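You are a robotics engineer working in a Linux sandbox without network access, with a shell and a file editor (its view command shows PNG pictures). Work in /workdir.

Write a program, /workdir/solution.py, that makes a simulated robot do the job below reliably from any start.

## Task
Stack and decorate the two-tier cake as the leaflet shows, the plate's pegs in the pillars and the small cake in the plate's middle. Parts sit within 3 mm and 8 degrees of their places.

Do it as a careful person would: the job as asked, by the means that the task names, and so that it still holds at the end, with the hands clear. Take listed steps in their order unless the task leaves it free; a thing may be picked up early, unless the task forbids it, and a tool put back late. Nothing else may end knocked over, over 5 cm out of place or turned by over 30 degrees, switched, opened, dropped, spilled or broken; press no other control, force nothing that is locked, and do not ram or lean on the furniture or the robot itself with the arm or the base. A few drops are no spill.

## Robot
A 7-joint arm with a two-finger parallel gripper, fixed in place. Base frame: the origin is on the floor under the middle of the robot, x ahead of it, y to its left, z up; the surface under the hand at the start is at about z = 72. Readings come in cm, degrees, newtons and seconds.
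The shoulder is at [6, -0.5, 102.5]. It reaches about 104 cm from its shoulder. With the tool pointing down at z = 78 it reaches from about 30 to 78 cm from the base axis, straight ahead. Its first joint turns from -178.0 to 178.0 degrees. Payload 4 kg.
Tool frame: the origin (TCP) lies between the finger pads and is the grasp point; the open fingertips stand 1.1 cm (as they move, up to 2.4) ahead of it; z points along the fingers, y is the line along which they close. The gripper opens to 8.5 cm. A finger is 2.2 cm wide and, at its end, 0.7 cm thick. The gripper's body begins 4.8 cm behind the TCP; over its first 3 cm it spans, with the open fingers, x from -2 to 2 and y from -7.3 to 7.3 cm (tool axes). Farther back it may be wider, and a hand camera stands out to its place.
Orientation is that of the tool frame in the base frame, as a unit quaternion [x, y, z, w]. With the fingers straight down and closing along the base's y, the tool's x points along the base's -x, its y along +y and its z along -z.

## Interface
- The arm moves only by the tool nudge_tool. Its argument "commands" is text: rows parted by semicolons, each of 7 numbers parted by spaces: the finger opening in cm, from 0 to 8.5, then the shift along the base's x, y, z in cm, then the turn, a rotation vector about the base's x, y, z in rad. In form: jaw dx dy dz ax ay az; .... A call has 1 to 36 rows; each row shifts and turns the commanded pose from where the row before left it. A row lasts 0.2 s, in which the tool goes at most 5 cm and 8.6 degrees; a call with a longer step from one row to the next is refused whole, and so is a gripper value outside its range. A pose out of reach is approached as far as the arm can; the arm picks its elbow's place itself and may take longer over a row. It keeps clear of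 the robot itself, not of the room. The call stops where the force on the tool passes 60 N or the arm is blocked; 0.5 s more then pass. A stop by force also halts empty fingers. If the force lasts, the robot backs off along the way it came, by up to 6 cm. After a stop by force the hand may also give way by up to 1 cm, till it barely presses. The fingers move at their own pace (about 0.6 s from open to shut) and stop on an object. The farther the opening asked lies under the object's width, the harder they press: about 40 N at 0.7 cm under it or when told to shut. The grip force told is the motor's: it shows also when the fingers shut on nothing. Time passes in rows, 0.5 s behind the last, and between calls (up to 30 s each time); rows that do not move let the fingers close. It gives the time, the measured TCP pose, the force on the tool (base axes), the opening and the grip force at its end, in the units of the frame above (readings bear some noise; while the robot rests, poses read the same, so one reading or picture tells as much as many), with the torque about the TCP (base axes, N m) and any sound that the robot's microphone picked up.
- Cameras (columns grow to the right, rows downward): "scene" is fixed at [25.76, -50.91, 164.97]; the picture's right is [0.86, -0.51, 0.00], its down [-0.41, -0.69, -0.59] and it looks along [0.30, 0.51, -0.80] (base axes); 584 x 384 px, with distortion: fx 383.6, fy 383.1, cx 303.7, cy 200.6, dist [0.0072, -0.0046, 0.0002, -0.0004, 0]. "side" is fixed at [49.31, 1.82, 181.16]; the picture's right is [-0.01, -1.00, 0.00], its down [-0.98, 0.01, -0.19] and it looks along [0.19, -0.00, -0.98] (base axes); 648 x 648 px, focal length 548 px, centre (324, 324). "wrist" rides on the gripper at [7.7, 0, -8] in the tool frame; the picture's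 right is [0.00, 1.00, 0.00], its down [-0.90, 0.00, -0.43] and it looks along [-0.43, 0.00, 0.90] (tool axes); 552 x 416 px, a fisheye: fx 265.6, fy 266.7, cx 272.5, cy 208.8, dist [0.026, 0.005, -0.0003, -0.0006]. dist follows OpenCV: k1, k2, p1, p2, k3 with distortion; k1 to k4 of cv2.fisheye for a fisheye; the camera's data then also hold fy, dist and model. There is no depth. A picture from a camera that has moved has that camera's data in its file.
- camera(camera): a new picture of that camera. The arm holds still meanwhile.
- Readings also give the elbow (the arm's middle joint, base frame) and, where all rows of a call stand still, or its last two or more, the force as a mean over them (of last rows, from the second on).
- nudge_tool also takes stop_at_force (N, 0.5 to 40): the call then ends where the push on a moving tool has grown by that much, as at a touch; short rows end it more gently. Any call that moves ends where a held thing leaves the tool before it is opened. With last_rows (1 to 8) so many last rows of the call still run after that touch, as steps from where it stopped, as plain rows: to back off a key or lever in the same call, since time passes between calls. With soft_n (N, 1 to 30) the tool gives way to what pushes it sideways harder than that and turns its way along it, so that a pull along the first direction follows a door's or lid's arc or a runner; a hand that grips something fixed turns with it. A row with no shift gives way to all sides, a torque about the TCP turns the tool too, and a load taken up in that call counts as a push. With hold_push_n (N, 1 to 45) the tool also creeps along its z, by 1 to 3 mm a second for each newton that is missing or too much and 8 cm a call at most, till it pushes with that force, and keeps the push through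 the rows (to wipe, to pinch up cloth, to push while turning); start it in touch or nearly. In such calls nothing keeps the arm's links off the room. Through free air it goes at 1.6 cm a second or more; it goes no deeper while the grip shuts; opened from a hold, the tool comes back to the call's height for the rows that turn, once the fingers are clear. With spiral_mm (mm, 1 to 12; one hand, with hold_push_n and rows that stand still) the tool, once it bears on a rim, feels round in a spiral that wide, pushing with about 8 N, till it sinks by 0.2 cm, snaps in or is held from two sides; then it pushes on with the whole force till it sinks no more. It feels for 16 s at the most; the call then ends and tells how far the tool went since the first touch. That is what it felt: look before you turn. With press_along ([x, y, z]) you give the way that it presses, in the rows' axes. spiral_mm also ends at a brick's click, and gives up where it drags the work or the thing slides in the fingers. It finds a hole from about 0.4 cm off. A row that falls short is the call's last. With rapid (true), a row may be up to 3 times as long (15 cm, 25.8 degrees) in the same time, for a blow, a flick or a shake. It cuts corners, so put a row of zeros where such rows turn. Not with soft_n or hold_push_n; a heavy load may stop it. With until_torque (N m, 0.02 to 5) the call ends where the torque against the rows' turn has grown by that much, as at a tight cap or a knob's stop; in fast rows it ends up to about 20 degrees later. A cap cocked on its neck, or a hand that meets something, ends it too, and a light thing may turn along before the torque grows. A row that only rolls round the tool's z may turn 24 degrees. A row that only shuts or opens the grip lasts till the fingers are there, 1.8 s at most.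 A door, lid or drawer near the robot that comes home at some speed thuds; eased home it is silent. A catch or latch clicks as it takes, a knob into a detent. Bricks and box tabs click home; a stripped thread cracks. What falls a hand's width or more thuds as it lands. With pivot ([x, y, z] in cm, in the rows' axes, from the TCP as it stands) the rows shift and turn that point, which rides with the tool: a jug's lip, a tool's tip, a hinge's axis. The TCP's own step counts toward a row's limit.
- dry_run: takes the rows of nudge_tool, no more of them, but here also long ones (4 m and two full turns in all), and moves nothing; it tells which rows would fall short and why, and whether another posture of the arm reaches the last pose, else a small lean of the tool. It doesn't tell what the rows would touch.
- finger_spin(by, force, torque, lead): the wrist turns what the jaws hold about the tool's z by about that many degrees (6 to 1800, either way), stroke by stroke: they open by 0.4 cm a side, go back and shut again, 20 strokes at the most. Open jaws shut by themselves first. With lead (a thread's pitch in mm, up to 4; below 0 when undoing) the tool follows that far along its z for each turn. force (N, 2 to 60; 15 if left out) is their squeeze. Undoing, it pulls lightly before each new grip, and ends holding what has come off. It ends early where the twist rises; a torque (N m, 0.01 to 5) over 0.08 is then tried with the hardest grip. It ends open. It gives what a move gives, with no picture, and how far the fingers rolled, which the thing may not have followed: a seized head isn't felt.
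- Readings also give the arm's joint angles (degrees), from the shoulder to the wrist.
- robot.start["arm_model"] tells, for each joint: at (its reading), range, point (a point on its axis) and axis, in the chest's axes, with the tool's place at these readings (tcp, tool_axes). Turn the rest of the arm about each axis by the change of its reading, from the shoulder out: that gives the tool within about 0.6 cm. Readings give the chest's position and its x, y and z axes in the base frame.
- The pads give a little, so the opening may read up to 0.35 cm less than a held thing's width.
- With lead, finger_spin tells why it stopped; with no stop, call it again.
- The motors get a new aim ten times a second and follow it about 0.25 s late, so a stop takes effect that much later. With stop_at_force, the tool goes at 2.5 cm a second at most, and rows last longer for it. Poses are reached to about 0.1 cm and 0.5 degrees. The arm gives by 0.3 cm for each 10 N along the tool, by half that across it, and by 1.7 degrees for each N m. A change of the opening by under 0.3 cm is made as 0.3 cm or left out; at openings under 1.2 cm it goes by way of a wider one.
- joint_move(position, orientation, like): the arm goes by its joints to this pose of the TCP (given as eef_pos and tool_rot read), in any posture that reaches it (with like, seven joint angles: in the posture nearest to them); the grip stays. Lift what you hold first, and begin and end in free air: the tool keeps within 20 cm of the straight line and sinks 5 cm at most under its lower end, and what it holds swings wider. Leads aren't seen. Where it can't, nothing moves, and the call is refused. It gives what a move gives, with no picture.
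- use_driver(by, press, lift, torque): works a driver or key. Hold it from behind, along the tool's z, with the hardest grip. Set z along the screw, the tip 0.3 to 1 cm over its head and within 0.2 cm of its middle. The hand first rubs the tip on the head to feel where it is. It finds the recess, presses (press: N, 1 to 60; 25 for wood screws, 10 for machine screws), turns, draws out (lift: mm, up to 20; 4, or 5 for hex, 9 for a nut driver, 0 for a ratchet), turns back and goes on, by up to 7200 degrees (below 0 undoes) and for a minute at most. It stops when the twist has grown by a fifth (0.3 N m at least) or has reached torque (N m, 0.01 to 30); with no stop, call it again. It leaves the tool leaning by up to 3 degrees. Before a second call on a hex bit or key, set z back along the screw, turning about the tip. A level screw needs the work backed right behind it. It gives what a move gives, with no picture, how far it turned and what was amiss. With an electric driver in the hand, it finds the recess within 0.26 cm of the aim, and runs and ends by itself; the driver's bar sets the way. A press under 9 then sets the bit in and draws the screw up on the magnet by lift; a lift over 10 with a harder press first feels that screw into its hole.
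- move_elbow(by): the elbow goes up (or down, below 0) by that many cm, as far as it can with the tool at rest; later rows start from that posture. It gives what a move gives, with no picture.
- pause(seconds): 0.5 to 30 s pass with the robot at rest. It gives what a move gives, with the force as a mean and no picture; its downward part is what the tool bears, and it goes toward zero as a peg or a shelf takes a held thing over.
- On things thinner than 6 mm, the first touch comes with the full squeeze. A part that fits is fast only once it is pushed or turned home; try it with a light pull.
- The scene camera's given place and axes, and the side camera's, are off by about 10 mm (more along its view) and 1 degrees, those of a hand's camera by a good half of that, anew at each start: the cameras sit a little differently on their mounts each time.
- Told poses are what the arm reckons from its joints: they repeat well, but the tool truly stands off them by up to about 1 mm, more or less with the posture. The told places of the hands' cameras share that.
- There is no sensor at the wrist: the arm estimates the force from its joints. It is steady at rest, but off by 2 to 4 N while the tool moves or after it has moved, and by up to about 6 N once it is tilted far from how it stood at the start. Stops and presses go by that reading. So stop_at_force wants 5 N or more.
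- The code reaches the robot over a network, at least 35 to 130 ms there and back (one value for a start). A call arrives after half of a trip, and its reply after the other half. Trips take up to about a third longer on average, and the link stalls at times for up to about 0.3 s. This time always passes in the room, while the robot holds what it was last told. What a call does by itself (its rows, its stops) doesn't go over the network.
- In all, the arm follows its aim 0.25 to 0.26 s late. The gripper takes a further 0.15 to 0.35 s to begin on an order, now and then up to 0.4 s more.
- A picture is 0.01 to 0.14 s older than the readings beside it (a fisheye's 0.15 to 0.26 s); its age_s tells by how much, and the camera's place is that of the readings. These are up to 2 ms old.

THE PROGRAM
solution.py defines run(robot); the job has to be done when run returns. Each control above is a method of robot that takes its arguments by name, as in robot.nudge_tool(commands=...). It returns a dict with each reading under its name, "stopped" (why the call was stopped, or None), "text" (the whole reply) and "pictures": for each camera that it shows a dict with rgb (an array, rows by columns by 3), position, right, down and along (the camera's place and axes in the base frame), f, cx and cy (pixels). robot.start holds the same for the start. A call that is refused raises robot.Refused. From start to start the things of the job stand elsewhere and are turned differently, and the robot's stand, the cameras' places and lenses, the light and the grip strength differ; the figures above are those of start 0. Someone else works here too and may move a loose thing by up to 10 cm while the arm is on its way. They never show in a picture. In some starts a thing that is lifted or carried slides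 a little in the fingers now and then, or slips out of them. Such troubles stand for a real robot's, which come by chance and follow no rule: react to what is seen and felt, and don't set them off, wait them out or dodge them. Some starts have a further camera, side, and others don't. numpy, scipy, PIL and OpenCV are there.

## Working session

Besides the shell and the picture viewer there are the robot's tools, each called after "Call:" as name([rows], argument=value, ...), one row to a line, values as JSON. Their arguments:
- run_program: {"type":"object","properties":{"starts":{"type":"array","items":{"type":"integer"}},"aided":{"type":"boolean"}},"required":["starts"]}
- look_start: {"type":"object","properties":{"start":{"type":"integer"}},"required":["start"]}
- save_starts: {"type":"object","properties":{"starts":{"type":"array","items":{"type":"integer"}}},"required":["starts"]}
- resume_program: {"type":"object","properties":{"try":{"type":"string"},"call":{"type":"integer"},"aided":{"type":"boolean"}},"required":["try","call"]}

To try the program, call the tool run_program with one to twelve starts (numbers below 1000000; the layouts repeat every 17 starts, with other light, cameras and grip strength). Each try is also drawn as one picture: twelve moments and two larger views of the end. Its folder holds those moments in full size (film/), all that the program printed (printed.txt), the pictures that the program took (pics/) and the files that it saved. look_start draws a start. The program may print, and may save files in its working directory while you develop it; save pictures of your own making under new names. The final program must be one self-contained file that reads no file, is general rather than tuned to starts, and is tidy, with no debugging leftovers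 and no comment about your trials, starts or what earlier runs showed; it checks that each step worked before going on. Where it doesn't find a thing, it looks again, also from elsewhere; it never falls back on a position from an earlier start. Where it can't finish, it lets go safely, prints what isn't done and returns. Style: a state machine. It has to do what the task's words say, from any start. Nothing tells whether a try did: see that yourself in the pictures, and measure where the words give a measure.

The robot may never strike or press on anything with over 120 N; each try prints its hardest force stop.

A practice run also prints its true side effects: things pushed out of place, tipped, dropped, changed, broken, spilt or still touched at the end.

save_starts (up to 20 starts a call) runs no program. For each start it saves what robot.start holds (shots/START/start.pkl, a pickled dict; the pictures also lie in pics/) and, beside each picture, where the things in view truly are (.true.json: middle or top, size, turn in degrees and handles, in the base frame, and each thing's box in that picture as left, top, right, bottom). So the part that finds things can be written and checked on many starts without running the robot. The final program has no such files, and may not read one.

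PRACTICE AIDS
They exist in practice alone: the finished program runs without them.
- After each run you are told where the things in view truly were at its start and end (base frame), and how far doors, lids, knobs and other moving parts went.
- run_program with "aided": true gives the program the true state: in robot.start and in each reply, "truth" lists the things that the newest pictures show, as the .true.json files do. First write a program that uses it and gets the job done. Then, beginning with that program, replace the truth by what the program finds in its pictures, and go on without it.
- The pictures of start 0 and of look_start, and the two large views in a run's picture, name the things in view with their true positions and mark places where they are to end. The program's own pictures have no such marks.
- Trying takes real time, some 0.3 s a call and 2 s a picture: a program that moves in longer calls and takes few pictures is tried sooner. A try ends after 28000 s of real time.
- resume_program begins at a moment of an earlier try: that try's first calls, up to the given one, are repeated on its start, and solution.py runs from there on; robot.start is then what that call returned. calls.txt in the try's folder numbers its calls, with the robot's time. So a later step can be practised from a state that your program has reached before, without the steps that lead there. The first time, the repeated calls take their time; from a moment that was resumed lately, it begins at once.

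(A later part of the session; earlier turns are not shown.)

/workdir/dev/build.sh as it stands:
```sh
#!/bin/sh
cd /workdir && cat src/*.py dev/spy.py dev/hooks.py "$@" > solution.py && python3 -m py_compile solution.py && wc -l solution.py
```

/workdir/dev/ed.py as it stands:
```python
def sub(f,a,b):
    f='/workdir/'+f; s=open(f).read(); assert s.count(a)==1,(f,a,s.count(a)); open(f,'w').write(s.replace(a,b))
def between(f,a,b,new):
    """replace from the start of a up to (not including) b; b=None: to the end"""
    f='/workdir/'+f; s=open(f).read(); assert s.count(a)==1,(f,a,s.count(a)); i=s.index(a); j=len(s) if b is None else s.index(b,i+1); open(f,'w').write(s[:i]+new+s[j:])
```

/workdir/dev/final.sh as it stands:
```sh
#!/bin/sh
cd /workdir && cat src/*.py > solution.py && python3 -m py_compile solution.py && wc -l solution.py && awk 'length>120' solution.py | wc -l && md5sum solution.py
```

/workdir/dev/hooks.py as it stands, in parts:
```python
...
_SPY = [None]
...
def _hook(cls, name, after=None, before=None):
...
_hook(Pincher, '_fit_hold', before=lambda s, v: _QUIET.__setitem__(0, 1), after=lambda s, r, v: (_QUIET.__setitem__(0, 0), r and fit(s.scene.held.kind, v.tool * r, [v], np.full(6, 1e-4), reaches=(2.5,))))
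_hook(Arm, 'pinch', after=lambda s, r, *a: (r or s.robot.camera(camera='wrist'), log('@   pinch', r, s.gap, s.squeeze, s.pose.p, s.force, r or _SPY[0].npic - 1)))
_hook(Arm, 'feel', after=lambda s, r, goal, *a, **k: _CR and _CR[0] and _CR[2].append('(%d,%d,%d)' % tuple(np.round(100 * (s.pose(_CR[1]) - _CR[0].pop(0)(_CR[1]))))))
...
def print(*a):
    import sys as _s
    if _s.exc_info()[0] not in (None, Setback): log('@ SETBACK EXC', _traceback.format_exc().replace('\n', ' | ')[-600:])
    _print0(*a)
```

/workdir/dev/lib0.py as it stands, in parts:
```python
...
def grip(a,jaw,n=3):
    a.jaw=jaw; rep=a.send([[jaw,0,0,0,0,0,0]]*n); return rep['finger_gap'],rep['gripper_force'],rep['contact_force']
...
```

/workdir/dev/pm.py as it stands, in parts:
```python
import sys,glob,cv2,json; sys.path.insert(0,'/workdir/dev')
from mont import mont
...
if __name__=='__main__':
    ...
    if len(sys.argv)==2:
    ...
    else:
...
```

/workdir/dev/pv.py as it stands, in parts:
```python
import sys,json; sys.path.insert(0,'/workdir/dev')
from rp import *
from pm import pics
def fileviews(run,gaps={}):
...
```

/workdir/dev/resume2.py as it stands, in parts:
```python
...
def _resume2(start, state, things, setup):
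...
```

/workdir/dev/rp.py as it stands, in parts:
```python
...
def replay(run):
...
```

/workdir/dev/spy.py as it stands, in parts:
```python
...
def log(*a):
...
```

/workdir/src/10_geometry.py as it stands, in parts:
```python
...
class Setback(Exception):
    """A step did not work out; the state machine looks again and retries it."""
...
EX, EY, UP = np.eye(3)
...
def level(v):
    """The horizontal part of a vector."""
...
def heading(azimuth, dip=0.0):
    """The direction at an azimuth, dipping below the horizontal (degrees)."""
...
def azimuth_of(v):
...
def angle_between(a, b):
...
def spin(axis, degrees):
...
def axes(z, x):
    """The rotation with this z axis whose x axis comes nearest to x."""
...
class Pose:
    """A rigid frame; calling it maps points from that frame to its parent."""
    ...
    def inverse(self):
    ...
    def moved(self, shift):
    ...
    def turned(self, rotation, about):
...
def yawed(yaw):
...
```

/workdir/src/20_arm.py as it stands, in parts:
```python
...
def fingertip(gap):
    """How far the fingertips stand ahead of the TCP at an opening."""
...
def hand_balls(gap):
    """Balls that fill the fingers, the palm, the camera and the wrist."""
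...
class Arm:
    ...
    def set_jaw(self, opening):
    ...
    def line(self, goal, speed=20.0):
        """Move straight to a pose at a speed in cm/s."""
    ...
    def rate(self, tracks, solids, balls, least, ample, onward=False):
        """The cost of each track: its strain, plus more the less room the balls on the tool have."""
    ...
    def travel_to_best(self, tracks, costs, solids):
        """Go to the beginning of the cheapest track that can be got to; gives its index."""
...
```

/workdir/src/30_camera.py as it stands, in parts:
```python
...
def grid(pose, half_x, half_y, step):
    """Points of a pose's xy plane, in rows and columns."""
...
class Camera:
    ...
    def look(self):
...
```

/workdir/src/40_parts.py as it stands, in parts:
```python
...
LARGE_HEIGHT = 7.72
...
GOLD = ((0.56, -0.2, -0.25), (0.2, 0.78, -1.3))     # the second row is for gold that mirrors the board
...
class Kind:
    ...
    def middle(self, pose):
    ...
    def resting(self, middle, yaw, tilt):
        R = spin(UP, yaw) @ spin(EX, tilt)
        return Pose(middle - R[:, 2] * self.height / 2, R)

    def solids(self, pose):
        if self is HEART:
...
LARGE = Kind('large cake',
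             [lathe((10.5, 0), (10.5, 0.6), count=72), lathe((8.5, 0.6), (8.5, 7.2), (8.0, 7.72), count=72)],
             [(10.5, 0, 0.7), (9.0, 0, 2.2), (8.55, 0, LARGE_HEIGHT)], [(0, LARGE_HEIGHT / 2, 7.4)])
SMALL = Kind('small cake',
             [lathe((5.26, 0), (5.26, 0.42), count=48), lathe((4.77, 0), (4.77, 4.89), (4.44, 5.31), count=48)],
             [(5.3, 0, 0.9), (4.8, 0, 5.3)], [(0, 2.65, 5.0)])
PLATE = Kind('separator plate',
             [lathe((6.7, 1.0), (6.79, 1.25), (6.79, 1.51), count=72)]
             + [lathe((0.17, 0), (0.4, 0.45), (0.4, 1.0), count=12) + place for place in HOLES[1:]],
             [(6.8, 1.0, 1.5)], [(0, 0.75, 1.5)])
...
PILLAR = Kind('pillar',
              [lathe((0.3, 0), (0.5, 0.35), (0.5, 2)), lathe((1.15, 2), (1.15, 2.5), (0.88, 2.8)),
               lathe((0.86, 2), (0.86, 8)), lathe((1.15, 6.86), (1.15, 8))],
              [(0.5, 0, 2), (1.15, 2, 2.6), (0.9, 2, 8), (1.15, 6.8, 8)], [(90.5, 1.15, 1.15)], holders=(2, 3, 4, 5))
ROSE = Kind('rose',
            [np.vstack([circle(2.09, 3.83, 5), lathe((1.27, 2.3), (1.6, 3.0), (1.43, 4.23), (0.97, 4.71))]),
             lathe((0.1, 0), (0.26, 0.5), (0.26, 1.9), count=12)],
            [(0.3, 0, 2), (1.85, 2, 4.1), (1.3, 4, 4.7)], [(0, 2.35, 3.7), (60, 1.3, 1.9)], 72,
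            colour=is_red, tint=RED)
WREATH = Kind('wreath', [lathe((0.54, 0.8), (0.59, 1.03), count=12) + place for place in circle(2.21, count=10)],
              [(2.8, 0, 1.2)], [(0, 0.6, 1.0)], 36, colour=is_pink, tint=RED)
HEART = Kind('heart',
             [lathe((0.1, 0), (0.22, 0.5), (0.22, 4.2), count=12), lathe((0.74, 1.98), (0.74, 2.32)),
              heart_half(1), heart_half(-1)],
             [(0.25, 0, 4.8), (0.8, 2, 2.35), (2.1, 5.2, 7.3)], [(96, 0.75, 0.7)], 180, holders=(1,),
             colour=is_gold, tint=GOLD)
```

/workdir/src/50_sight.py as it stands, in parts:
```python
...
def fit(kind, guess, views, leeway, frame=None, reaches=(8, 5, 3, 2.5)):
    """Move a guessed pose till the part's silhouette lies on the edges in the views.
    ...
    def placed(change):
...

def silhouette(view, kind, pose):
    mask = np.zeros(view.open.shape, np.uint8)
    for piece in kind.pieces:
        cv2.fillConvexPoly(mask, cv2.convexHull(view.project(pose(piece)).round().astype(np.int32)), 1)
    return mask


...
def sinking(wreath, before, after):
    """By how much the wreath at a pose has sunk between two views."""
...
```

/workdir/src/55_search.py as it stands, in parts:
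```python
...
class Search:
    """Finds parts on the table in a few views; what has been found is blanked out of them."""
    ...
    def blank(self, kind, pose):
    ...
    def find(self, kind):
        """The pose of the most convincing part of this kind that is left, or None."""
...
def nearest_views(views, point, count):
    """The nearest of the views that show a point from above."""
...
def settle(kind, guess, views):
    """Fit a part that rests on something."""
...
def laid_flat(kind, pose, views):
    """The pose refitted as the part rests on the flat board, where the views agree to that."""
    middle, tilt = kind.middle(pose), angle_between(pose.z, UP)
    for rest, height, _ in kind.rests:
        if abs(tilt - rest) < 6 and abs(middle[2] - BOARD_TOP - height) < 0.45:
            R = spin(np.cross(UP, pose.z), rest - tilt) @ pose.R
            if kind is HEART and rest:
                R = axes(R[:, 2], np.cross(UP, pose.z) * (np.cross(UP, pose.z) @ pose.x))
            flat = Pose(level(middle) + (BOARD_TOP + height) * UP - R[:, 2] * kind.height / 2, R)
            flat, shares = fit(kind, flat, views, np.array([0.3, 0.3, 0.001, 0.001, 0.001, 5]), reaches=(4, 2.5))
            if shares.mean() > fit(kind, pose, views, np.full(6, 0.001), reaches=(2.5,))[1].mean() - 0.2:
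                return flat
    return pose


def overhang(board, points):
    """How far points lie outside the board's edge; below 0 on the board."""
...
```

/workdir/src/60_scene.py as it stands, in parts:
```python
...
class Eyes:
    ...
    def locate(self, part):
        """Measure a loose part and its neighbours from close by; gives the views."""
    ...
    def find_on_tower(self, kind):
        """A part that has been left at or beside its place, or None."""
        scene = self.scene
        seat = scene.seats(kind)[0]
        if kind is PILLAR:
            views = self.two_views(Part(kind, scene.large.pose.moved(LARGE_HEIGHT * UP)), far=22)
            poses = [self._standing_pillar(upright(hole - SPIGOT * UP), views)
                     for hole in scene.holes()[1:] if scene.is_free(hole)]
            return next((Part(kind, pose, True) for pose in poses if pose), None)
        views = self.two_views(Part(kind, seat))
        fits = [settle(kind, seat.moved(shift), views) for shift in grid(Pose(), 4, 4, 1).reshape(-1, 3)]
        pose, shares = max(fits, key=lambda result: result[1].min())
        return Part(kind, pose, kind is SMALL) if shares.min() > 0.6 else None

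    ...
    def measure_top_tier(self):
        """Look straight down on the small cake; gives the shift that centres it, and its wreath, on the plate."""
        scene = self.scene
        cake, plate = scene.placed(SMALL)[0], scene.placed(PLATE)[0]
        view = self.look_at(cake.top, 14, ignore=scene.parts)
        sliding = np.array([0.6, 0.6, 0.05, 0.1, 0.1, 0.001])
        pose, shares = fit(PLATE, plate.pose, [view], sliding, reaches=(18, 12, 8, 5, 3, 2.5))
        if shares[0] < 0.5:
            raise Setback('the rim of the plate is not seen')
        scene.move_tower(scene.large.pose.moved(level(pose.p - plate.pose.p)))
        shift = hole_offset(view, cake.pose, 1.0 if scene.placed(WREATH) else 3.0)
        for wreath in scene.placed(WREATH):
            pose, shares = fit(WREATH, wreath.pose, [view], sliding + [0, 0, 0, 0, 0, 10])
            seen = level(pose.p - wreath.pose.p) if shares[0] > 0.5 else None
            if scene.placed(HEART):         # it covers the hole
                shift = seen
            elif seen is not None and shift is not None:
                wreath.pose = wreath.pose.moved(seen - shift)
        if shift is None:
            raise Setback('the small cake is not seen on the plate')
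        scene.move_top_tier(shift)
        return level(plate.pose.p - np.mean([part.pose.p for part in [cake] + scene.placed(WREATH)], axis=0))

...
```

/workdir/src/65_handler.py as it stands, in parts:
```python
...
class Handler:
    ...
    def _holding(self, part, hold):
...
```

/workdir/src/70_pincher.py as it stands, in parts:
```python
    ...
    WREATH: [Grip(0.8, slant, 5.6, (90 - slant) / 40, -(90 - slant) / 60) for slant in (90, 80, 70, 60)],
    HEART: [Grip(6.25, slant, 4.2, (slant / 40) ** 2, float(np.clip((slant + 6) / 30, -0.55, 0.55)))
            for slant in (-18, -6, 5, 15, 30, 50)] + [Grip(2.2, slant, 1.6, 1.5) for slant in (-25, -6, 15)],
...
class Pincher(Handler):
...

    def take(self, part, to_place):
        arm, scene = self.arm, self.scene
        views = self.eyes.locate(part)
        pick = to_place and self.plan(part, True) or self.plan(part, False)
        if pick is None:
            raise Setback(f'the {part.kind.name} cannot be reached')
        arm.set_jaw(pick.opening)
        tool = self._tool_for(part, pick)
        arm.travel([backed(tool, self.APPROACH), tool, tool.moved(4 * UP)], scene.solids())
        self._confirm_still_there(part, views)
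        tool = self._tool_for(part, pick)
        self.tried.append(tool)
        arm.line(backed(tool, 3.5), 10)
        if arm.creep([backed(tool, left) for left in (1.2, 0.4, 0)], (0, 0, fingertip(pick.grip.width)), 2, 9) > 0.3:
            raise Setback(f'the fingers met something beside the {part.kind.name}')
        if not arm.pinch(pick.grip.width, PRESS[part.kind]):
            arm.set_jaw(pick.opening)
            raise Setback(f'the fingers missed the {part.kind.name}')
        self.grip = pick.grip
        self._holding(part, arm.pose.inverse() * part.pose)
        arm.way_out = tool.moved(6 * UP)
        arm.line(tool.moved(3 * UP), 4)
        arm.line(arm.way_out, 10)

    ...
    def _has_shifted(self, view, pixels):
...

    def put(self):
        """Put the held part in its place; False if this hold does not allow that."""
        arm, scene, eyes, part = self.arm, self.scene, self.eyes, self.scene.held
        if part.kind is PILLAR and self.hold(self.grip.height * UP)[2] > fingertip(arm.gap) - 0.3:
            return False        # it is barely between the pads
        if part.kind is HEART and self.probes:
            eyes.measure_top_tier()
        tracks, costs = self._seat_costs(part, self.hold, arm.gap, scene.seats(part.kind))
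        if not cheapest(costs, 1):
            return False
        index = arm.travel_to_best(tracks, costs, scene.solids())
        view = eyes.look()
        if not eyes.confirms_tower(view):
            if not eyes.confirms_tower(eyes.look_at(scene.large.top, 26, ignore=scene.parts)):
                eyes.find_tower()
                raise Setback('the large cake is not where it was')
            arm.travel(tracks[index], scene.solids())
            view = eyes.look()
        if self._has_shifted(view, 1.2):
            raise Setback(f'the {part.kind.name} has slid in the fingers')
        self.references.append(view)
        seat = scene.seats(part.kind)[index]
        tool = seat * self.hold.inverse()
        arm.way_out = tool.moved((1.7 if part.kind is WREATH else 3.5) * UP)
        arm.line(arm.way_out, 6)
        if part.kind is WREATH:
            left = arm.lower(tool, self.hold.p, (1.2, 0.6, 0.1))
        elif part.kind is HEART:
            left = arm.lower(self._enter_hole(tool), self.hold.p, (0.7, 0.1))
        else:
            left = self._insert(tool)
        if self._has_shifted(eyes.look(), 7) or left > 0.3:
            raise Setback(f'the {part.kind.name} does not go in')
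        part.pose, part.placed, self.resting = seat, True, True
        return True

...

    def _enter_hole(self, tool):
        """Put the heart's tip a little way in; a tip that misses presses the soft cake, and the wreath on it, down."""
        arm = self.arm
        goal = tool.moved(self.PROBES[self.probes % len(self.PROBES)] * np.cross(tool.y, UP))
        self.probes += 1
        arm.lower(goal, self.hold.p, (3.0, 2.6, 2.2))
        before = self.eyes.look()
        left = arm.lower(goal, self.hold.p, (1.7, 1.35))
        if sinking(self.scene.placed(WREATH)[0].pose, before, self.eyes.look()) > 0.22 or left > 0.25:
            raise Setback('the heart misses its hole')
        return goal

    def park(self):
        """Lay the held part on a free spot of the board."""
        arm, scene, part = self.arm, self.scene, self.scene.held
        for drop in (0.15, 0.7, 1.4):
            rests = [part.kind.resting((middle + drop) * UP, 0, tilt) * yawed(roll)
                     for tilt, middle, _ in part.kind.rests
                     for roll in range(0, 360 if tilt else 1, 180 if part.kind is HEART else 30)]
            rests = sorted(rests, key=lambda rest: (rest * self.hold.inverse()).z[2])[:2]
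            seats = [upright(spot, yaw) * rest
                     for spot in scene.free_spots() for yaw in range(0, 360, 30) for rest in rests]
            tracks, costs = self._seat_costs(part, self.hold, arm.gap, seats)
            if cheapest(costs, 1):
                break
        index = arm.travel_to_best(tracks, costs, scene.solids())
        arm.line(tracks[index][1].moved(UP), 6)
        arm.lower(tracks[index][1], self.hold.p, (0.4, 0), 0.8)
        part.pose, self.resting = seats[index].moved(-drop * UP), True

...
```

```bash
cd /workdir && cat > /tmp/e.py <<'E'
import sys; sys.path.insert(0,'/workdir/dev')
from ed import *
F='src/70_pincher.py'
sub(F,'float(np.clip((slant + 6) / 30, -0.55, 0.55))','min((slant + 6) / 50, 0.45)')
sub(F,'''    def take(self, part, to_place):
        arm, scene = self.arm, self.scene
        views = self.eyes.locate(part)
''','''    def _topple(self, part):
        """Tip over the heart where it stands on its edge."""
        arm, scene = self.arm, self.scene
        lobe = level(part.pose(6 * UP)) + (part.middle[2] + 1.3 + fingertip(0)) * UP
        tracks = [[Pose(lobe + ahead * way + rise * UP, axes(-UP, heading(azimuth)))
                   for ahead, rise in ((-3, 6), (-3, 0), (0.7, 0), (0.7, 6))]
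                  for way in (level(part.pose.y), -level(part.pose.y)) for azimuth in range(0, 360, 45)]
        arm.set_jaw(0.4)
        costs = arm.rate(tracks, scene.solids(part), hand_balls(0.4), 0.1, 1.5)
        costs += [overhang(scene.board, track[-1].p) / 2 for track in tracks]
        for pose in tracks[arm.travel_to_best(tracks, costs, scene.solids())][1:]:
            arm.line(pose, 4)

    def take(self, part, to_place):
        arm, scene = self.arm, self.scene
        views = self.eyes.locate(part)
        if part.kind is HEART and is_on_edge(part.pose):
            self._topple(part)
            raise Setback('the heart had to be tipped over first')
''')
sub(F,'''    def put(self):
        """Put the held part in its place; False if this hold does not allow that."""
        arm, scene, eyes, part = self.arm, self.scene, self.eyes, self.scene.held
        if part.kind is PILLAR and self.hold(self.grip.height * UP)[2] > fingertip(arm.gap) - 0.3:
            return False        # it is barely between the pads
''','''    def _follow_roll(self, view, most):
        """Take up how the heart has rolled between the pads, by so many degrees at most; False if it is not so."""
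        pinched = self.grip.height * UP
        held = view.tool * self.hold
        guesses = [held * Pose().turned(spin(EY, roll), pinched) for roll in (0, 3, -3, 6, -6, 10, -10)]
        fits = [fit(HEART, guess, [view], np.array([0.15, 0.1, 0.15, 3, 3, 1]), guess.R, (5, 3, 2.5))
                for guess in guesses]
        pose, shares = max(fits, key=lambda result: result[1][0])
        aside, ahead, along = held.inverse()(pose.p)
        roll = -math.degrees(aside / self.grip.height)
        if shares[0] < 0.6 or abs(roll) > most or abs(ahead) > 0.42 or abs(along) > 0.35:
            return False
        self._holding(self.scene.held, self.hold * Pose().turned(spin(EY, roll), pinched))
        return True

    def _confirm_hold(self, view, roll):
        """Make sure that the part still sits as it was measured; the heart may have rolled by some degrees."""
        kind = self.scene.held.kind
        if not (kind is HEART and self._follow_roll(view, roll)) and self._has_shifted(view, 1.2):
            raise Setback(f'the {kind.name} has slid in the fingers')
        self.references.append(view)

    def _is_firm(self):
        """Whether the part lies well enough between the pads to be put in."""
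        kind, (aside, _, ahead) = self.scene.held.kind, self.hold(self.grip.height * UP)
        if kind is HEART:
            return abs(aside) < 0.9 and abs(self.hold.z[1]) < 0.3
        return kind is not PILLAR or ahead < fingertip(self.arm.gap) - 0.3

    def put(self):
        """Put the held part in its place; False if this hold does not allow that."""
        arm, scene, eyes, part = self.arm, self.scene, self.eyes, self.scene.held
        if not self._is_firm():
            return False
''')
sub(F,'''        if self._has_shifted(view, 1.2):
            raise Setback(f'the {part.kind.name} has slid in the fingers')
        self.references.append(view)
''','''        self._confirm_hold(view, 13)
''')
sub(F,'left = arm.lower(self._enter_hole(tool), self.hold.p, (0.7, 0.1))','left = self._plant(seat)')
between(F,'    def _enter_hole(self','    def park(self','''    def _plant(self, seat):
        """Lower the heart into its hole; a tip that misses presses the soft cake, and the wreath on it, down."""
        arm = self.arm
        goal = seat.moved(self.PROBES[self.probes % len(self.PROBES)] * np.cross(arm.pose.y, UP))

        def lower(*heights):
            return arm.lower(goal * self.hold.inverse(), self.hold.p, heights)

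        lower(3.0, 2.6, 2.25)
        before = self.eyes.look()
        self._confirm_hold(before, 3)
        self.probes += 1
        left = lower(2.15, 1.7, 1.35)
        if sinking(self.scene.placed(WREATH)[0].pose, before, self.eyes.look()) > 0.22 or left > 0.25:
            raise Setback('the heart misses its hole')
        return lower(0.7, 0.1)

''')
P='src/40_parts.py'
sub(P,'''        R = spin(UP, yaw) @ spin(EX, tilt)
''','''        R = spin(UP, yaw) @ spin(EX, tilt)
        if self is HEART and tilt < 90:     # it stands on its edge
            R = R @ spin(UP, 90)
''')
sub(P,'[(96, 0.75, 0.7)], 180, holders=(1,),\n             colour=is_gold, tint=GOLD)','[(96, 0.75, 0.7), (72, 1.22, 1.2)], 180,\n             holders=(1,), colour=is_gold, tint=GOLD)\n\n\ndef is_on_edge(heart):\n    return abs(heart.x[2]) > 0.7')
sub('src/55_search.py','''            if kind is HEART and rest:
''','''            if kind is HEART and not is_on_edge(pose):
''')
E
python3 /tmp/e.py; sh dev/final.sh; cat > dev/t_edge.py <<'E'
import sys; sys.path.insert(0,'/workdir/dev')
from pv import *
V,board,top=fileviews('045_start102')
for i,v in enumerate(V):
    if i>112 and i<150: print(i,v.pose.p.round(0),end=' ')
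print()
for a in (119,125,133,139):
    vs=V[a:a+6]; s=Search(vs,board); s.blank(LARGE,top.moved(-LARGE_HEIGHT*UP)); t=time.time()
    p=s.find(HEART); print(a,p and (HEART.middle(p),angle_between(p.z,UP),p.x,settle(HEART,p,nearest_views(vs,p.p,3))[1]),time.time()-t)
E
python3 dev/t_edge.py
```

```text
2447 solution.py
0
d5a042ac4ea16f9f9d5bbfabaa3b998e  solution.py
113 [ 60. -25.  88.] 114 [ 61. -15.  90.] 115 [ 72. -18.  89.] 116 [ 61.  -4. 107.] 117 [ 70.  21. 102.] 118 [ 55.  21. 102.] 119 [ 55.  -4. 102.] 120 [ 65.  -4. 102.] 121 [ 70. -29. 102.] 122 [ 55. -29. 102.] 123 [ 73.  26. 102.] 124 [ 58.  26. 102.] 125 [ 58.   1. 102.] 126 [ 68.   1. 102.] 127 [ 73. -24. 102.] 128 [ 58. -24. 102.] 129 [ 68.  -5. 110.] 130 [ 76.  -4. 110.] 131 [ 68.  16. 102.] 132 [ 52.  16. 102.] 133 [ 52.  -9. 102.] 134 [ 67.  -9. 102.] 135 [ 67. -34. 102.] 136 [ 53. -34. 102.] 137 [ 70.  21. 102.] 138 [ 55.  21. 102.] 139 [ 55.  -4. 102.] 140 [ 65.  -4. 102.] 141 [ 70. -29. 102.] 142 [ 55. -29. 102.] 143 [ 68.  -5. 110.] 144 [ 76.  -5. 110.] 145 [ 73.  26. 102.] 146 [ 58.  26. 102.] 147 [ 58.   1. 102.] 148 [ 68.   1. 102.] 149 [ 73. -24. 102.] 
119 (array([ 52.02, -19.67,  74.3 ]), 74.51513058669113, array([0.05, 0.27, 0.96]), array([0.9 , 0.94, 0.33])) 1.7646825313568115
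125 (array([ 52.06, -19.68,  74.4 ]), 75.76871767828322, array([0.03, 0.25, 0.97]), array([0.93, 1.  , 0.33])) 1.3290438652038574
133 None 1.3903236389160156
139 (array([ 52.01, -19.66,  74.28]), 73.95610896201747, array([0.05, 0.28, 0.96]), array([0.88, 0.92, 0.35])) 1.3062574863433838
```

```bash
cd /workdir && sed -i 's/(119,125,133,139)/(117,123,131,137)/; /if i>112/d; /^for i,v in enumerate/d' dev/t_edge.py && python3 dev/t_edge.py; cat > dev/t_edge2.py <<'E'
import sys; sys.path.insert(0,'/workdir/dev')
from pv import *
for n in range(100,110):
    V,board,top=fileviews(f'045_start{n}'); s=Search(V[2:8],board); s.blank(LARGE,top.moved(-LARGE_HEIGHT*UP))
    for k in (SMALL,PLATE,ROSE,WREATH): s.find(k)
    p=s.find(HEART); print(n,p and (HEART.middle(p),round(angle_between(p.z,UP)),is_on_edge(p)), 'second:',s.find(HEART))
E
python3 dev/t_edge2.py
```

```text
117 (array([ 52.02, -19.67,  74.3 ]), 74.51513058669113, array([0.05, 0.27, 0.96]), array([0.9 , 0.94, 0.33])) 1.4396867752075195
123 (array([ 52.06, -19.68,  74.4 ]), 75.76871767828322, array([0.03, 0.25, 0.97]), array([0.93, 1.  , 0.33])) 1.4753227233886719
131 (array([ 52.08, -19.7 ,  74.29]), 73.85999172365517, array([-0.  ,  0.28,  0.96]), array([0.95, 0.82, 0.27])) 1.5608510971069336
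137 (array([ 52.01, -19.66,  74.28]), 73.95610896201747, array([0.05, 0.28, 0.96]), array([0.88, 0.92, 0.35])) 1.52777099609375
100 (array([ 69.13, -30.5 ,  73.76]), 95, np.False_) second: None
101 (array([ 50.16, -29.72,  73.77]), 96, np.False_) second: None
102 (array([ 52.27, -19.78,  73.84]), 95, np.False_) second: None
103 (array([ 59.87, -23.04,  73.76]), 96, np.False_) second: None
104 (array([ 51.32, -12.8 ,  73.8 ]), 97, np.False_) second: None
105 (array([ 55.39, -24.36,  73.82]), 95, np.False_) second: None
106 (array([ 68.83, -12.95,  73.75]), 96, np.False_) second: None
107 (array([ 75.13, -22.92,  73.88]), 95, np.False_) second: None
108 (array([ 41.25, -32.74,  73.83]), 96, np.False_) second: None
109 (array([ 66.54, -14.31,  73.78]), 97, np.False_) second: None
```

```bash
cd /workdir && awk '$4=="camera"{if(k>=112 && k<=117) print $1, k; k++}' runs/045_start102/calls.txt | tr '\n' ';'; awk '$4=="camera"{if(k>=114 && k<=119) print $1, k; k++}' runs/045_start108/calls.txt | tr '\n' ';'; cat > /tmp/x.py <<'E'
import sys; sys.path.insert(0,'/workdir/dev')
from pv import *
for n,i in ((102,117),(108,2)):
    V,board,top=fileviews(f'045_start{n}'); print(n,top.p,azimuth_of(top.x))
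    if n==102:
        p,s=fit(LARGE,top.moved(-LARGE_HEIGHT*UP),nearest_views(V[i:i+6],top.p,4),np.array([0.5,0.5,0.1,0.1,0.1,0.1])); print(p.p,s)
E
python3 /tmp/x.py; cat runs/045_start102/printed.txt | head -5
```

```text
768 112;773 113;785 114;793 115;806 116;810 117;755 114;759 115;764 116;776 117;787 118;793 119;102 [72.5  -3.61 80.76] -3.7404442412948096
[72.62 -3.62 73.33] [0.54 0.45 0.28]
108 [ 46.65 -14.23  80.73] 0.44319955950980033
Setback: the pillar has slid in the fingers.
Setback: the wreath has slid in the fingers.
Setback: the heart has slid in the fingers.
Setback: the arm stopped on its way (the held thing left the tool; the commanded pose is now the measured one).
Setback: no heart is seen.
```

```bash
cd /workdir && cat > /tmp/args.py <<'E'
def _setup(job):
    job.eyes.measure_top_tier()
    return job.survey
_resume2(102, 102, (72.6, -3.62, -3.74, 5), _setup)
E
sh dev/build.sh dev/resume2.py /tmp/args.py
```

```text
2596 solution.py
```

Call:
resume_program(try="045_start102", call=810)

```text
start 102: the program ran to its end; ended at 1540 s after 275 calls; force stops 0; side effects: none; picture: runs/052_start102/film.png
truly, at the start (base frame, cm): large iced cake middle [72.5, -3.7, 76.8], turned -4.0 degrees; cake pillar middle [70.9, 10.8, 74.1], turned 157.0 degrees; cake pillar middle [68.9, 21.9, 74.1], turned -133.0 degrees; cake pillar middle [57.8, -6.9, 74.1], turned -88.0 degrees; cake pillar middle [52.1, -4.7, 74.1], turned 131.0 degrees; sugar rose middle [59.0, -26.9, 75.3], turned 50.0 degrees; separator plate middle [50.0, 21.4, 73.7], turned -135.0 degrees; small iced cake middle [58.4, -39.6, 75.6], turned -118.0 degrees; sugar wreath middle [73.0, -36.6, 73.6], turned 149.0 degrees; heart topper middle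 [52.2, -19.8, 73.7], turned 122.0 degrees
truly, at the end (base frame, cm): large iced cake middle [72.6, -3.7, 76.8], turned -4.0 degrees; cake pillar middle [75.7, -7.3, 82.7], turned 163.0 degrees; cake pillar middle [76.2, -0.6, 82.7], turned 48.0 degrees; cake pillar middle [69.4, 0.0, 82.7], turned 51.0 degrees; cake pillar middle [68.9, -6.8, 82.7], turned 77.0 degrees; sugar rose middle [72.5, -3.7, 81.0], turned 9.0 degrees; separator plate middle [72.5, -3.6, 86.4], turned 176.0 degrees; small iced cake middle [72.5, -3.7, 89.8], turned -124.0 degrees; sugar wreath middle [72.5, -3.7, 93.1], turned 155.0 degrees; heart topper middle [72.5, -3.6, 94.2], turned 87.0 degrees; two-tier cake leaflet middle [95.7, 3.1, 100.5], turned -93.0 degrees; green prep board middle [64.4, -3.0, 73.6], turned -90.0 degrees; pasta roller crank middle [95.3, -29.5, 92.8], turned to -0.0 degrees (shut 0.0, open 360.0)
truly, parts that move: pasta roller crank turns from 0 (shut) to 360 (open) degrees: -0 at the start, -0 to -0 on the way, -0 at the end; pasta roller front roll turns from 0 (shut) to 360 (open) degrees: 0 at the start, 0 to 0 on the way, 0 at the end; pasta roller back roll turns from 0 (shut) to 360 (open) degrees: -0 at the start, -0 to -0 on the way, -0 at the end; cooking apple basket slides from 0 (shut) to 250 (open) mm: 0 at the start, 0 to 0 on the way, 0 at the end
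Setback: the heart had to be tipped over first.
Setback: the small cake is not seen on the plate.
Setback: the small cake is not seen on the plate.
Setback: the small cake is not seen on the plate.
Setback: the small cake is not seen on the plate.
Not done: centring the small cake.
```

```bash
cd /workdir && grep '^@' runs/052_start102/log.txt | grep -v 'found\|dots' | tail -62 | cut -c1-190
```

```text
@   hold heart [-2.58  0.01  1.66] z [ 1.   -0.    0.09] x [-0.   -1.    0.02] at [ 54.01 -18.21  80.1 ] tilt 95 my yaw 13.2
@ == put heart [ 54.41 -18.88  73.75] call 98 pic 19
@   fit large cake pics [19] shares [0.73] moved [0.   0.01 0.01] turn 0.0 at [72.53 -3.63 76.87] tilt 0
@   fit heart pics [19] shares [0.73] moved [ 0.15 -0.   -0.01] turn 1.8 at [70.73 -3.55 98.17] tilt 1
@   fit heart pics [19] shares [0.7] moved [ 0.15  0.13 -0.01] turn 2.7 at [70.72 -3.56 98.17] tilt 2
@   fit heart pics [19] shares [0.74] moved [ 0.14 -0.14 -0.02] turn 4.1 at [70.73 -3.55 98.17] tilt 2
@   fit heart pics [19] shares [0.41] moved [0.1  0.09 0.08] turn 2.5 at [70.66 -3.73 98.27] tilt 3
@   fit heart pics [19] shares [0.75] moved [ 0.14 -0.26 -0.03] turn 6.8 at [70.73 -3.54 98.17] tilt 1
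@   fit heart pics [19] shares [0.29] moved [0.01 0.03 0.09] turn 2.5 at [70.56 -3.96 98.31] tilt 7
@   fit heart pics [19] shares [0.3] moved [ 0.06 -0.   -0.03] turn 3.0 at [70.67 -3.1  98.2 ] tilt 7
@   hold heart [-2.58  0.02  1.66] z [ 1.   -0.    0.09] x [-0.01 -1.    0.02] at [70.58 -3.56 98.18] tilt 0 my yaw 86.3
@   creep left 0.12 (3,-7,-2) (10,3,-4) (0,-6,10) [ 0.6 -0.7  0.6] None
@   fit heart pics [20] shares [0.9] moved [ 0.16  0.01 -0.04] turn 1.8 at [72.65 -3.66 96.49] tilt 2
@   fit heart pics [20] shares [0.9] moved [ 0.17  0.15 -0.04] turn 2.9 at [72.65 -3.66 96.49] tilt 2
@   fit heart pics [20] shares [0.91] moved [ 0.15 -0.12 -0.04] turn 3.8 at [72.65 -3.66 96.49] tilt 1
@   fit heart pics [20] shares [0.54] moved [0.19 0.16 0.02] turn 3.7 at [72.66 -3.79 96.56] tilt 3
@   fit heart pics [20] shares [0.91] moved [ 0.15 -0.25 -0.05] turn 6.6 at [72.65 -3.66 96.49] tilt 1
@   fit heart pics [20] shares [0.37] moved [0.11 0.14 0.05] turn 4.6 at [72.58 -3.99 96.61] tilt 6
@   fit heart pics [20] shares [0.29] moved [ 0.06 -0.07 -0.06] turn 3.8 at [72.58 -3.29 96.5 ] tilt 6
@   hold heart [-2.58  0.02  1.66] z [ 1.   -0.01  0.09] x [-0.01 -1.    0.02] at [72.49 -3.67 96.52] tilt 0 my yaw 86.4
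@   creep left 0.05 (-5,3,-4) (-2,3,-1) (3,-1,4) [-0.8 -1.  -2. ] None
@   sinking -0.00 []
@   creep left 0.06 (2,0,-3) (-2,-1,-5) [-0.7 -2.5  1.6] None
@   drift 0.0
@   in hand at [72.49 -3.62 94.26] tilt 0 seat [72.51 -3.62 90.52]
@ == release heart [72.51 -3.62 94.17] call 120 pic 23
@ == check heart [72.51 -3.62 94.17] call 124 pic 23
@   fit heart pics [23, 24] shares [0.73 0.69] moved [ 0.04  0.05 -0.1 ] turn 1.3 at [72.54 -3.57 94.07] tilt 1
@ == choose at 136
@ == centre heart [72.54 -3.57 94.17] call 137 pic 25
@   fit separator plate pics [25] shares [1.] moved [-0.01  0.07  0.03] turn 0.0 at [72.53 -3.57 86.5 ] tilt 0
@   fit wreath pics [25] shares [0.1] moved [-0.08  0.13 -0.01] turn 4.6 at [72.45 -3.41 93.11] tilt 0
@ SETBACK the small cake is not seen on the plate
@ == recover heart [72.54 -3.5  94.17] call 143 pic 26
@ == survey heart [72.54 -3.5  94.17] call 144 pic 26
@   fit large cake pics [29, 26, 30] shares [0.8  0.53 0.25] moved [ 0.03 -0.06  0.06] turn 0.0 at [72.56 -3.64 76.92] tilt 0
@ == choose at 169
@ == centre heart [72.54 -3.5  94.17] call 170 pic 32
@   fit separator plate pics [32] shares [1.] moved [ 0.01 -0.03  0.  ] turn 0.0 at [72.53 -3.61 86.47] tilt 0
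@   fit wreath pics [32] shares [0.21] moved [-0.09  0.11  0.01] turn 8.3 at [72.45 -3.46 93.13] tilt 0
@ SETBACK the small cake is not seen on the plate
@ == recover heart [72.55 -3.54 94.17] call 176 pic 33
@ == survey heart [72.55 -3.54 94.17] call 177 pic 33
@   fit large cake pics [36, 33, 37, 34] shares [0.9  0.5  0.33 0.25] moved [ 0.06 -0.01  0.11] turn 0.0 at [72.6  -3.61 76.97] tilt 0
@ == choose at 202
@ == centre heart [72.55 -3.54 94.17] call 203 pic 39
@   fit separator plate pics [39] shares [1.] moved [-0.02  0.01  0.02] turn 0.0 at [72.52 -3.6  86.49] tilt 0
@   fit wreath pics [39] shares [0.2] moved [-0.12  0.09 -0.  ] turn 8.3 at [72.4  -3.47 93.12] tilt 0
@ SETBACK the small cake is not seen on the plate
@ == recover heart [72.53 -3.52 94.17] call 209 pic 40
@ == survey heart [72.53 -3.52 94.17] call 210 pic 40
@   fit large cake pics [43, 42, 44, 40] shares [0.86 0.64 0.46 0.45] moved [0.05 0.   0.08] turn 0.2 at [72.57 -3.59 76.94] tilt 0
@ == choose at 237
@ == centre heart [72.53 -3.52 94.17] call 238 pic 46
@   fit separator plate pics [46] shares [0.99] moved [ 0.01 -0.01  0.02] turn 0.0 at [72.52 -3.6  86.49] tilt 0
@   fit wreath pics [46] shares [0.26] moved [-0.06  0.07  0.  ] turn 10.1 at [72.46 -3.51 93.12] tilt 0
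@ SETBACK the small cake is not seen on the plate
@ == recover heart [72.54 -3.53 94.17] call 244 pic 47
@ == survey heart [72.54 -3.53 94.17] call 245 pic 47
@   fit large cake pics [50, 47, 51] shares [0.83 0.51 0.25] moved [ 0.03 -0.04  0.03] turn 0.1 at [72.56 -3.64 76.89] tilt 0
@ == choose at 270
@ == finish heart [72.54 -3.53 94.17] call 271 pic 53
```

```bash
cd /workdir && cat > /tmp/e.py <<'E'
import sys; sys.path.insert(0,'/workdir/dev')
from ed import *
sub('src/60_scene.py','''            pose, shares = fit(WREATH, wreath.pose, [view], sliding + [0, 0, 0, 0, 0, 10])
''','''            pose, shares = best_fit(fit(WREATH, wreath.pose * yawed(yaw), [view], sliding + [0, 0, 0, 0, 0, 10])
                                    for yaw in (0, 12, -12))
''')
sub('src/60_scene.py','''        fits = [settle(kind, seat.moved(shift), views) for shift in grid(Pose(), 4, 4, 1).reshape(-1, 3)]
        pose, shares = max(fits, key=lambda result: result[1].min())
''','''        shifts = grid(Pose(), 4, 4, 1).reshape(-1, 3)
        pose, shares = best_fit(settle(kind, seat.moved(shift), views) for shift in shifts)
''')
sub('src/70_pincher.py','''        fits = [fit(HEART, guess, [view], np.array([0.15, 0.1, 0.15, 3, 3, 1]), guess.R, (5, 3, 2.5))
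                for guess in guesses]
        pose, shares = max(fits, key=lambda result: result[1][0])
''','''        leeway = np.array([0.15, 0.1, 0.15, 3, 3, 1])
        pose, shares = best_fit(fit(HEART, guess, [view], leeway, guess.R, (5, 3, 2.5)) for guess in guesses)
''')
sub('src/50_sight.py','''def silhouette(view''','''def best_fit(fits):
    return max(fits, key=lambda result: result[1].min())


def silhouette(view''')
sub('dev/hooks.py','''_hook(Arm, 'pinch',''','''_hook(Pincher, '_follow_roll', before=lambda s, v, m: _QUIET.__setitem__(0, 1), after=lambda s, r, v, m: (_QUIET.__setitem__(0, 0), log('@   roll', r, '%.1f' % np.degrees(np.arcsin(s.hold.z[1])), 'pic', v.n)))
_hook(CakeFork, '_rock', after=lambda s, r, d: log('@   rocked %.2f' % (d @ s.arm.pose.x), [len(t[1]['commands'].split(';')) for t in _SPY[0].trace[-3:] if t[0] == 'nudge_tool']))
_hook(Arm, 'pinch',''')
E
python3 /tmp/e.py; cat > /tmp/x.py <<'E'
import sys; sys.path.insert(0,'/workdir/dev')
from rp import *
V,N=replay('052_start102')
for n in N:
    if n[0]=='fit' and n[1]=='wreath' and n[2][0]>20:
        g=Pose(*n[3]); p,s=best_fit(fit(WREATH,g*yawed(y),[V[n[2][0]]],np.array([.6,.6,.05,.1,.1,10])) for y in (0,12,-12)); print(n[2],s,p.p,azimuth_of(p.x))
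E
python3 /tmp/x.py; sh dev/build.sh
```

```text
[25] [0.88] [72.53 -3.61 92.48] -24.75078224115727
[32] [0.86] [72.54 -3.64 92.47] 11.109074466429718
[39] [0.85] [72.53 -3.64 92.48] -24.731647545557614
[46] [0.88] [72.53 -3.64 92.49] -24.655051747652088
2579 solution.py
```

Call:
run_program(starts=[101,104,108,102], aided=true)

```text
start 101: the program ran to its end; ended at 1101 s after 758 calls; force stops 0; side effects: none; picture: runs/053_start101/film.png
truly, at the start (base frame, cm): large iced cake middle [50.8, -10.6, 76.8], turned -91.0 degrees; cake pillar middle [51.4, 14.4, 74.1], turned 147.0 degrees; cake pillar middle [53.6, 22.8, 74.0], turned 175.0 degrees; cake pillar middle [59.2, 11.0, 74.1], turned 125.0 degrees; cake pillar middle [57.8, 22.2, 74.1], turned -8.0 degrees; sugar rose middle [58.3, -25.3, 75.3], turned 58.0 degrees; separator plate middle [39.8, 9.4, 73.7], turned 83.0 degrees; small iced cake middle [46.4, -39.4, 75.6], turned -55.0 degrees; sugar wreath middle [62.6, -43.8, 73.6], turned -52.0 degrees; heart topper middle [50.2, -29.7, 73.7], turned -92.0 degrees; green prep board middle [52.3, -10.6, 73.6], turned -91.0 degrees
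truly, at the end (base frame, cm): large iced cake middle [50.9, -10.3, 76.8], turned -91.0 degrees; cake pillar middle [54.3, -13.7, 82.7], turned 112.0 degrees; cake pillar middle [54.4, -7.0, 82.7], turned 24.0 degrees; cake pillar middle [47.6, -6.9, 82.7], turned 54.0 degrees; cake pillar middle [47.5, -13.7, 82.7], turned 144.0 degrees; sugar rose middle [50.9, -10.3, 81.0], turned 59.0 degrees; separator plate middle [51.0, -10.4, 86.4], turned 90.0 degrees; small iced cake middle [50.9, -10.4, 89.8], turned -40.0 degrees; sugar wreath middle [51.0, -10.4, 93.1], turned -51.0 degrees; heart topper middle [50.9, -10.4, 94.2], turned 0.0 degrees; green prep board middle [52.5, -10.3, 73.6], turned -91.0 degrees
truly, parts that move: pasta roller crank turns from 0 (shut) to 360 (open) degrees: -0 at the start, -0 to -0 on the way, -0 at the end; pasta roller front roll turns from 0 (shut) to 360 (open) degrees: 0 at the start, 0 to 0 on the way, 0 at the end; pasta roller back roll turns from 0 (shut) to 360 (open) degrees: -0 at the start, -0 to -0 on the way, -0 at the end; cooking apple basket slides from 0 (shut) to 250 (open) mm: 0 at the start, 0 to 0 on the way, 0 at the end
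The cake is stacked and decorated.

start 104: the program ran to its end; ended at 1186 s after 792 calls; force stops 0; side effects: none; picture: runs/053_start104/film.png
truly, at the start (base frame, cm): large iced cake middle [45.3, 1.2, 76.8], turned -89.0 degrees; cake pillar middle [52.5, 29.5, 74.1], turned -90.0 degrees; cake pillar middle [51.0, 18.2, 74.1], turned -61.0 degrees; cake pillar middle [55.2, 14.4, 74.1], turned -158.0 degrees; cake pillar middle [48.8, 14.3, 74.1], turned 121.0 degrees; sugar rose middle [31.4, 8.6, 75.3], turned 9.0 degrees; separator plate middle [35.2, 26.9, 73.7], turned 101.0 degrees; small iced cake middle [45.7, -26.5, 75.6], turned -171.0 degrees; sugar wreath middle [57.7, -26.4, 73.6], turned 110.0 degrees; heart topper middle [51.4, -12.9, 73.7], turned 56.0 degrees; green prep board middle [46.8, 1.2, 73.6], turned -89.0 degrees; two-tier cake leaflet middle [84.5, 10.3, 100.7], turned -96.0 degrees
truly, at the end (base frame, cm): large iced cake middle [45.3, 1.4, 76.8], turned -89.0 degrees; cake pillar middle [48.7, 4.9, 82.7], turned 22.0 degrees; cake pillar middle [41.9, 4.8, 82.7], turned -22.0 degrees; cake pillar middle [42.0, -2.0, 82.7], turned 113.0 degrees; cake pillar middle [48.8, -1.9, 82.7], turned 112.0 degrees; sugar rose middle [45.3, 1.4, 81.0], turned -8.0 degrees; separator plate middle [45.3, 1.5, 86.4], turned 91.0 degrees; small iced cake middle [45.3, 1.5, 89.8], turned -172.0 degrees; sugar wreath middle [45.3, 1.5, 93.1], turned 109.0 degrees; heart topper middle [45.2, 1.4, 94.2], turned 0.0 degrees; green prep board middle [46.8, 1.5, 73.6], turned -89.0 degrees
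truly, parts that move: pasta roller crank turns from 0 (shut) to 360 (open) degrees: -0 at the start, -0 to -0 on the way, -0 at the end; pasta roller back roll turns from 0 (shut) to 360 (open) degrees: -0 at the start, -0 to -0 on the way, -0 at the end; pasta roller front roll turns from 0 (shut) to 360 (open) degrees: 0 at the start, 0 to 0 on the way, 0 at the end; cooking apple basket slides from 0 (shut) to 250 (open) mm: 0 at the start, 0 to 0 on the way, 0 at the end
The cake is stacked and decorated.

start 108: the program ran to its end; ended at 1387 s after 888 calls; force stops 0; side effects: none; picture: runs/053_start108/film.png
truly, at the start (base frame, cm): large iced cake middle [46.6, -14.3, 76.8], turned -90.0 degrees; cake pillar middle [54.7, 18.7, 74.1], turned 115.0 degrees; cake pillar middle [59.0, 14.6, 74.1], turned -73.0 degrees; cake pillar middle [54.7, 3.5, 74.1], turned -25.0 degrees; cake pillar middle [55.4, -0.9, 74.1], turned -57.0 degrees; sugar rose middle [47.7, -29.3, 75.5], turned -90.0 degrees; separator plate middle [42.9, 10.3, 73.7], turned -170.0 degrees; small iced cake middle [41.4, -43.4, 75.6], turned -104.0 degrees; sugar wreath middle [55.5, -32.1, 73.6], turned 90.0 degrees; heart topper middle [41.2, -32.8, 73.7], turned 141.0 degrees; green prep board middle [48.1, -14.3, 73.6], turned -90.0 degrees; two-tier cake leaflet middle [83.2, -5.0, 100.6], turned -96.0 degrees
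truly, at the end (base frame, cm): large iced cake middle [46.8, -14.1, 76.8], turned -89.0 degrees; cake pillar middle [43.3, -10.7, 82.7], turned 39.0 degrees; cake pillar middle [43.4, -17.5, 82.7], turned -8.0 degrees; cake pillar middle [50.2, -17.4, 82.7], turned 158.0 degrees; cake pillar middle [50.1, -10.6, 82.7], turned 54.0 degrees; sugar rose middle [46.7, -14.1, 81.0], turned -115.0 degrees; separator plate middle [46.7, -14.1, 86.4], turned -179.0 degrees; small iced cake middle [46.7, -14.2, 89.8], turned -110.0 degrees; sugar wreath middle [46.7, -14.2, 93.1], turned 87.0 degrees; heart topper middle [46.7, -14.2, 94.2], turned 1.0 degrees; green prep board middle [48.2, -14.1, 73.6], turned -89.0 degrees
truly, parts that move: pasta roller crank turns from 0 (shut) to 360 (open) degrees: -0 at the start, -0 to -0 on the way, -0 at the end; pasta roller front roll turns from 0 (shut) to 360 (open) degrees: 0 at the start, 0 to 0 on the way, 0 at the end; pasta roller back roll turns from 0 (shut) to 360 (open) degrees: -0 at the start, -0 to -0 on the way, -0 at the end; cooking apple basket slides from 0 (shut) to 250 (open) mm: 0 at the start, 0 to 0 on the way, 0 at the end
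Setback: the pillar has slid in the fingers.
Setback: the pillar has slid in the fingers.
Setback: the pillar has slid in the fingers.
The cake is stacked and decorated.

start 102: the program ran to its end; ended at 1246 s after 869 calls; force stops 0; side effects: none; picture: runs/053_start102/film.png
truly, at the start (base frame, cm): large iced cake middle [72.5, -3.7, 76.8], turned -4.0 degrees; cake pillar middle [70.9, 10.8, 74.1], turned 157.0 degrees; cake pillar middle [68.9, 21.9, 74.1], turned -133.0 degrees; cake pillar middle [57.8, -6.9, 74.1], turned -88.0 degrees; cake pillar middle [52.1, -4.7, 74.1], turned 131.0 degrees; sugar rose middle [59.0, -26.9, 75.3], turned 50.0 degrees; separator plate middle [50.0, 21.4, 73.7], turned -135.0 degrees; small iced cake middle [58.4, -39.6, 75.6], turned -118.0 degrees; sugar wreath middle [73.0, -36.6, 73.6], turned 149.0 degrees; heart topper middle [52.2, -19.8, 73.7], turned 122.0 degrees
truly, at the end (base frame, cm): large iced cake middle [72.5, -3.7, 76.8], turned -4.0 degrees; cake pillar middle [70.9, 10.8, 74.1], turned 157.0 degrees; cake pillar middle [68.9, 21.9, 74.1], turned -133.0 degrees; cake pillar middle [57.8, -6.9, 74.1], turned -88.0 degrees; cake pillar middle [52.1, -4.7, 74.1], turned 131.0 degrees; sugar rose middle [67.8, -27.2, 75.3], turned 126.0 degrees; separator plate middle [50.0, 21.4, 73.7], turned -135.0 degrees; small iced cake middle [58.4, -39.6, 75.6], turned -118.0 degrees; sugar wreath middle [73.0, -36.6, 73.6], turned 149.0 degrees; heart topper middle [52.2, -19.8, 73.7], turned 122.0 degrees; two-tier cake leaflet middle [95.7, 3.1, 100.5], turned -93.0 degrees; green prep board middle [64.4, -3.0, 73.6], turned -90.0 degrees; pasta roller crank middle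 [95.3, -29.5, 92.8], turned to -0.0 degrees (shut 0.0, open 360.0); bench cloth middle [107.3, -1.3, 87.1], its own corners [[100.5, 7.1, 87.1], [100.0, -8.7, 87.1], [113.7, -9.5, 87.1], [114.2, 6.3, 87.1]], 100% lying open
truly, parts that move: pasta roller crank turns from 0 (shut) to 360 (open) degrees: -0 at the start, -0 to -0 on the way, -0 at the end
Setback: the rose is not where it was.
Setback: no rose is seen.
Setback: no rose is seen.
Setback: no rose is seen.
Setback: no rose is seen.
Setback: no rose is seen.
Setback: no rose is seen.
Setback: no rose is seen.
Setback: no rose is seen.
Setback: no rose is seen.
Setback: no rose is seen.
Setback: no rose is seen.
Setback: no rose is seen.
Setback: no rose is seen.
Setback: no rose is seen.
Not done: rose, pillar, separator plate, small cake, wreath, heart.
```

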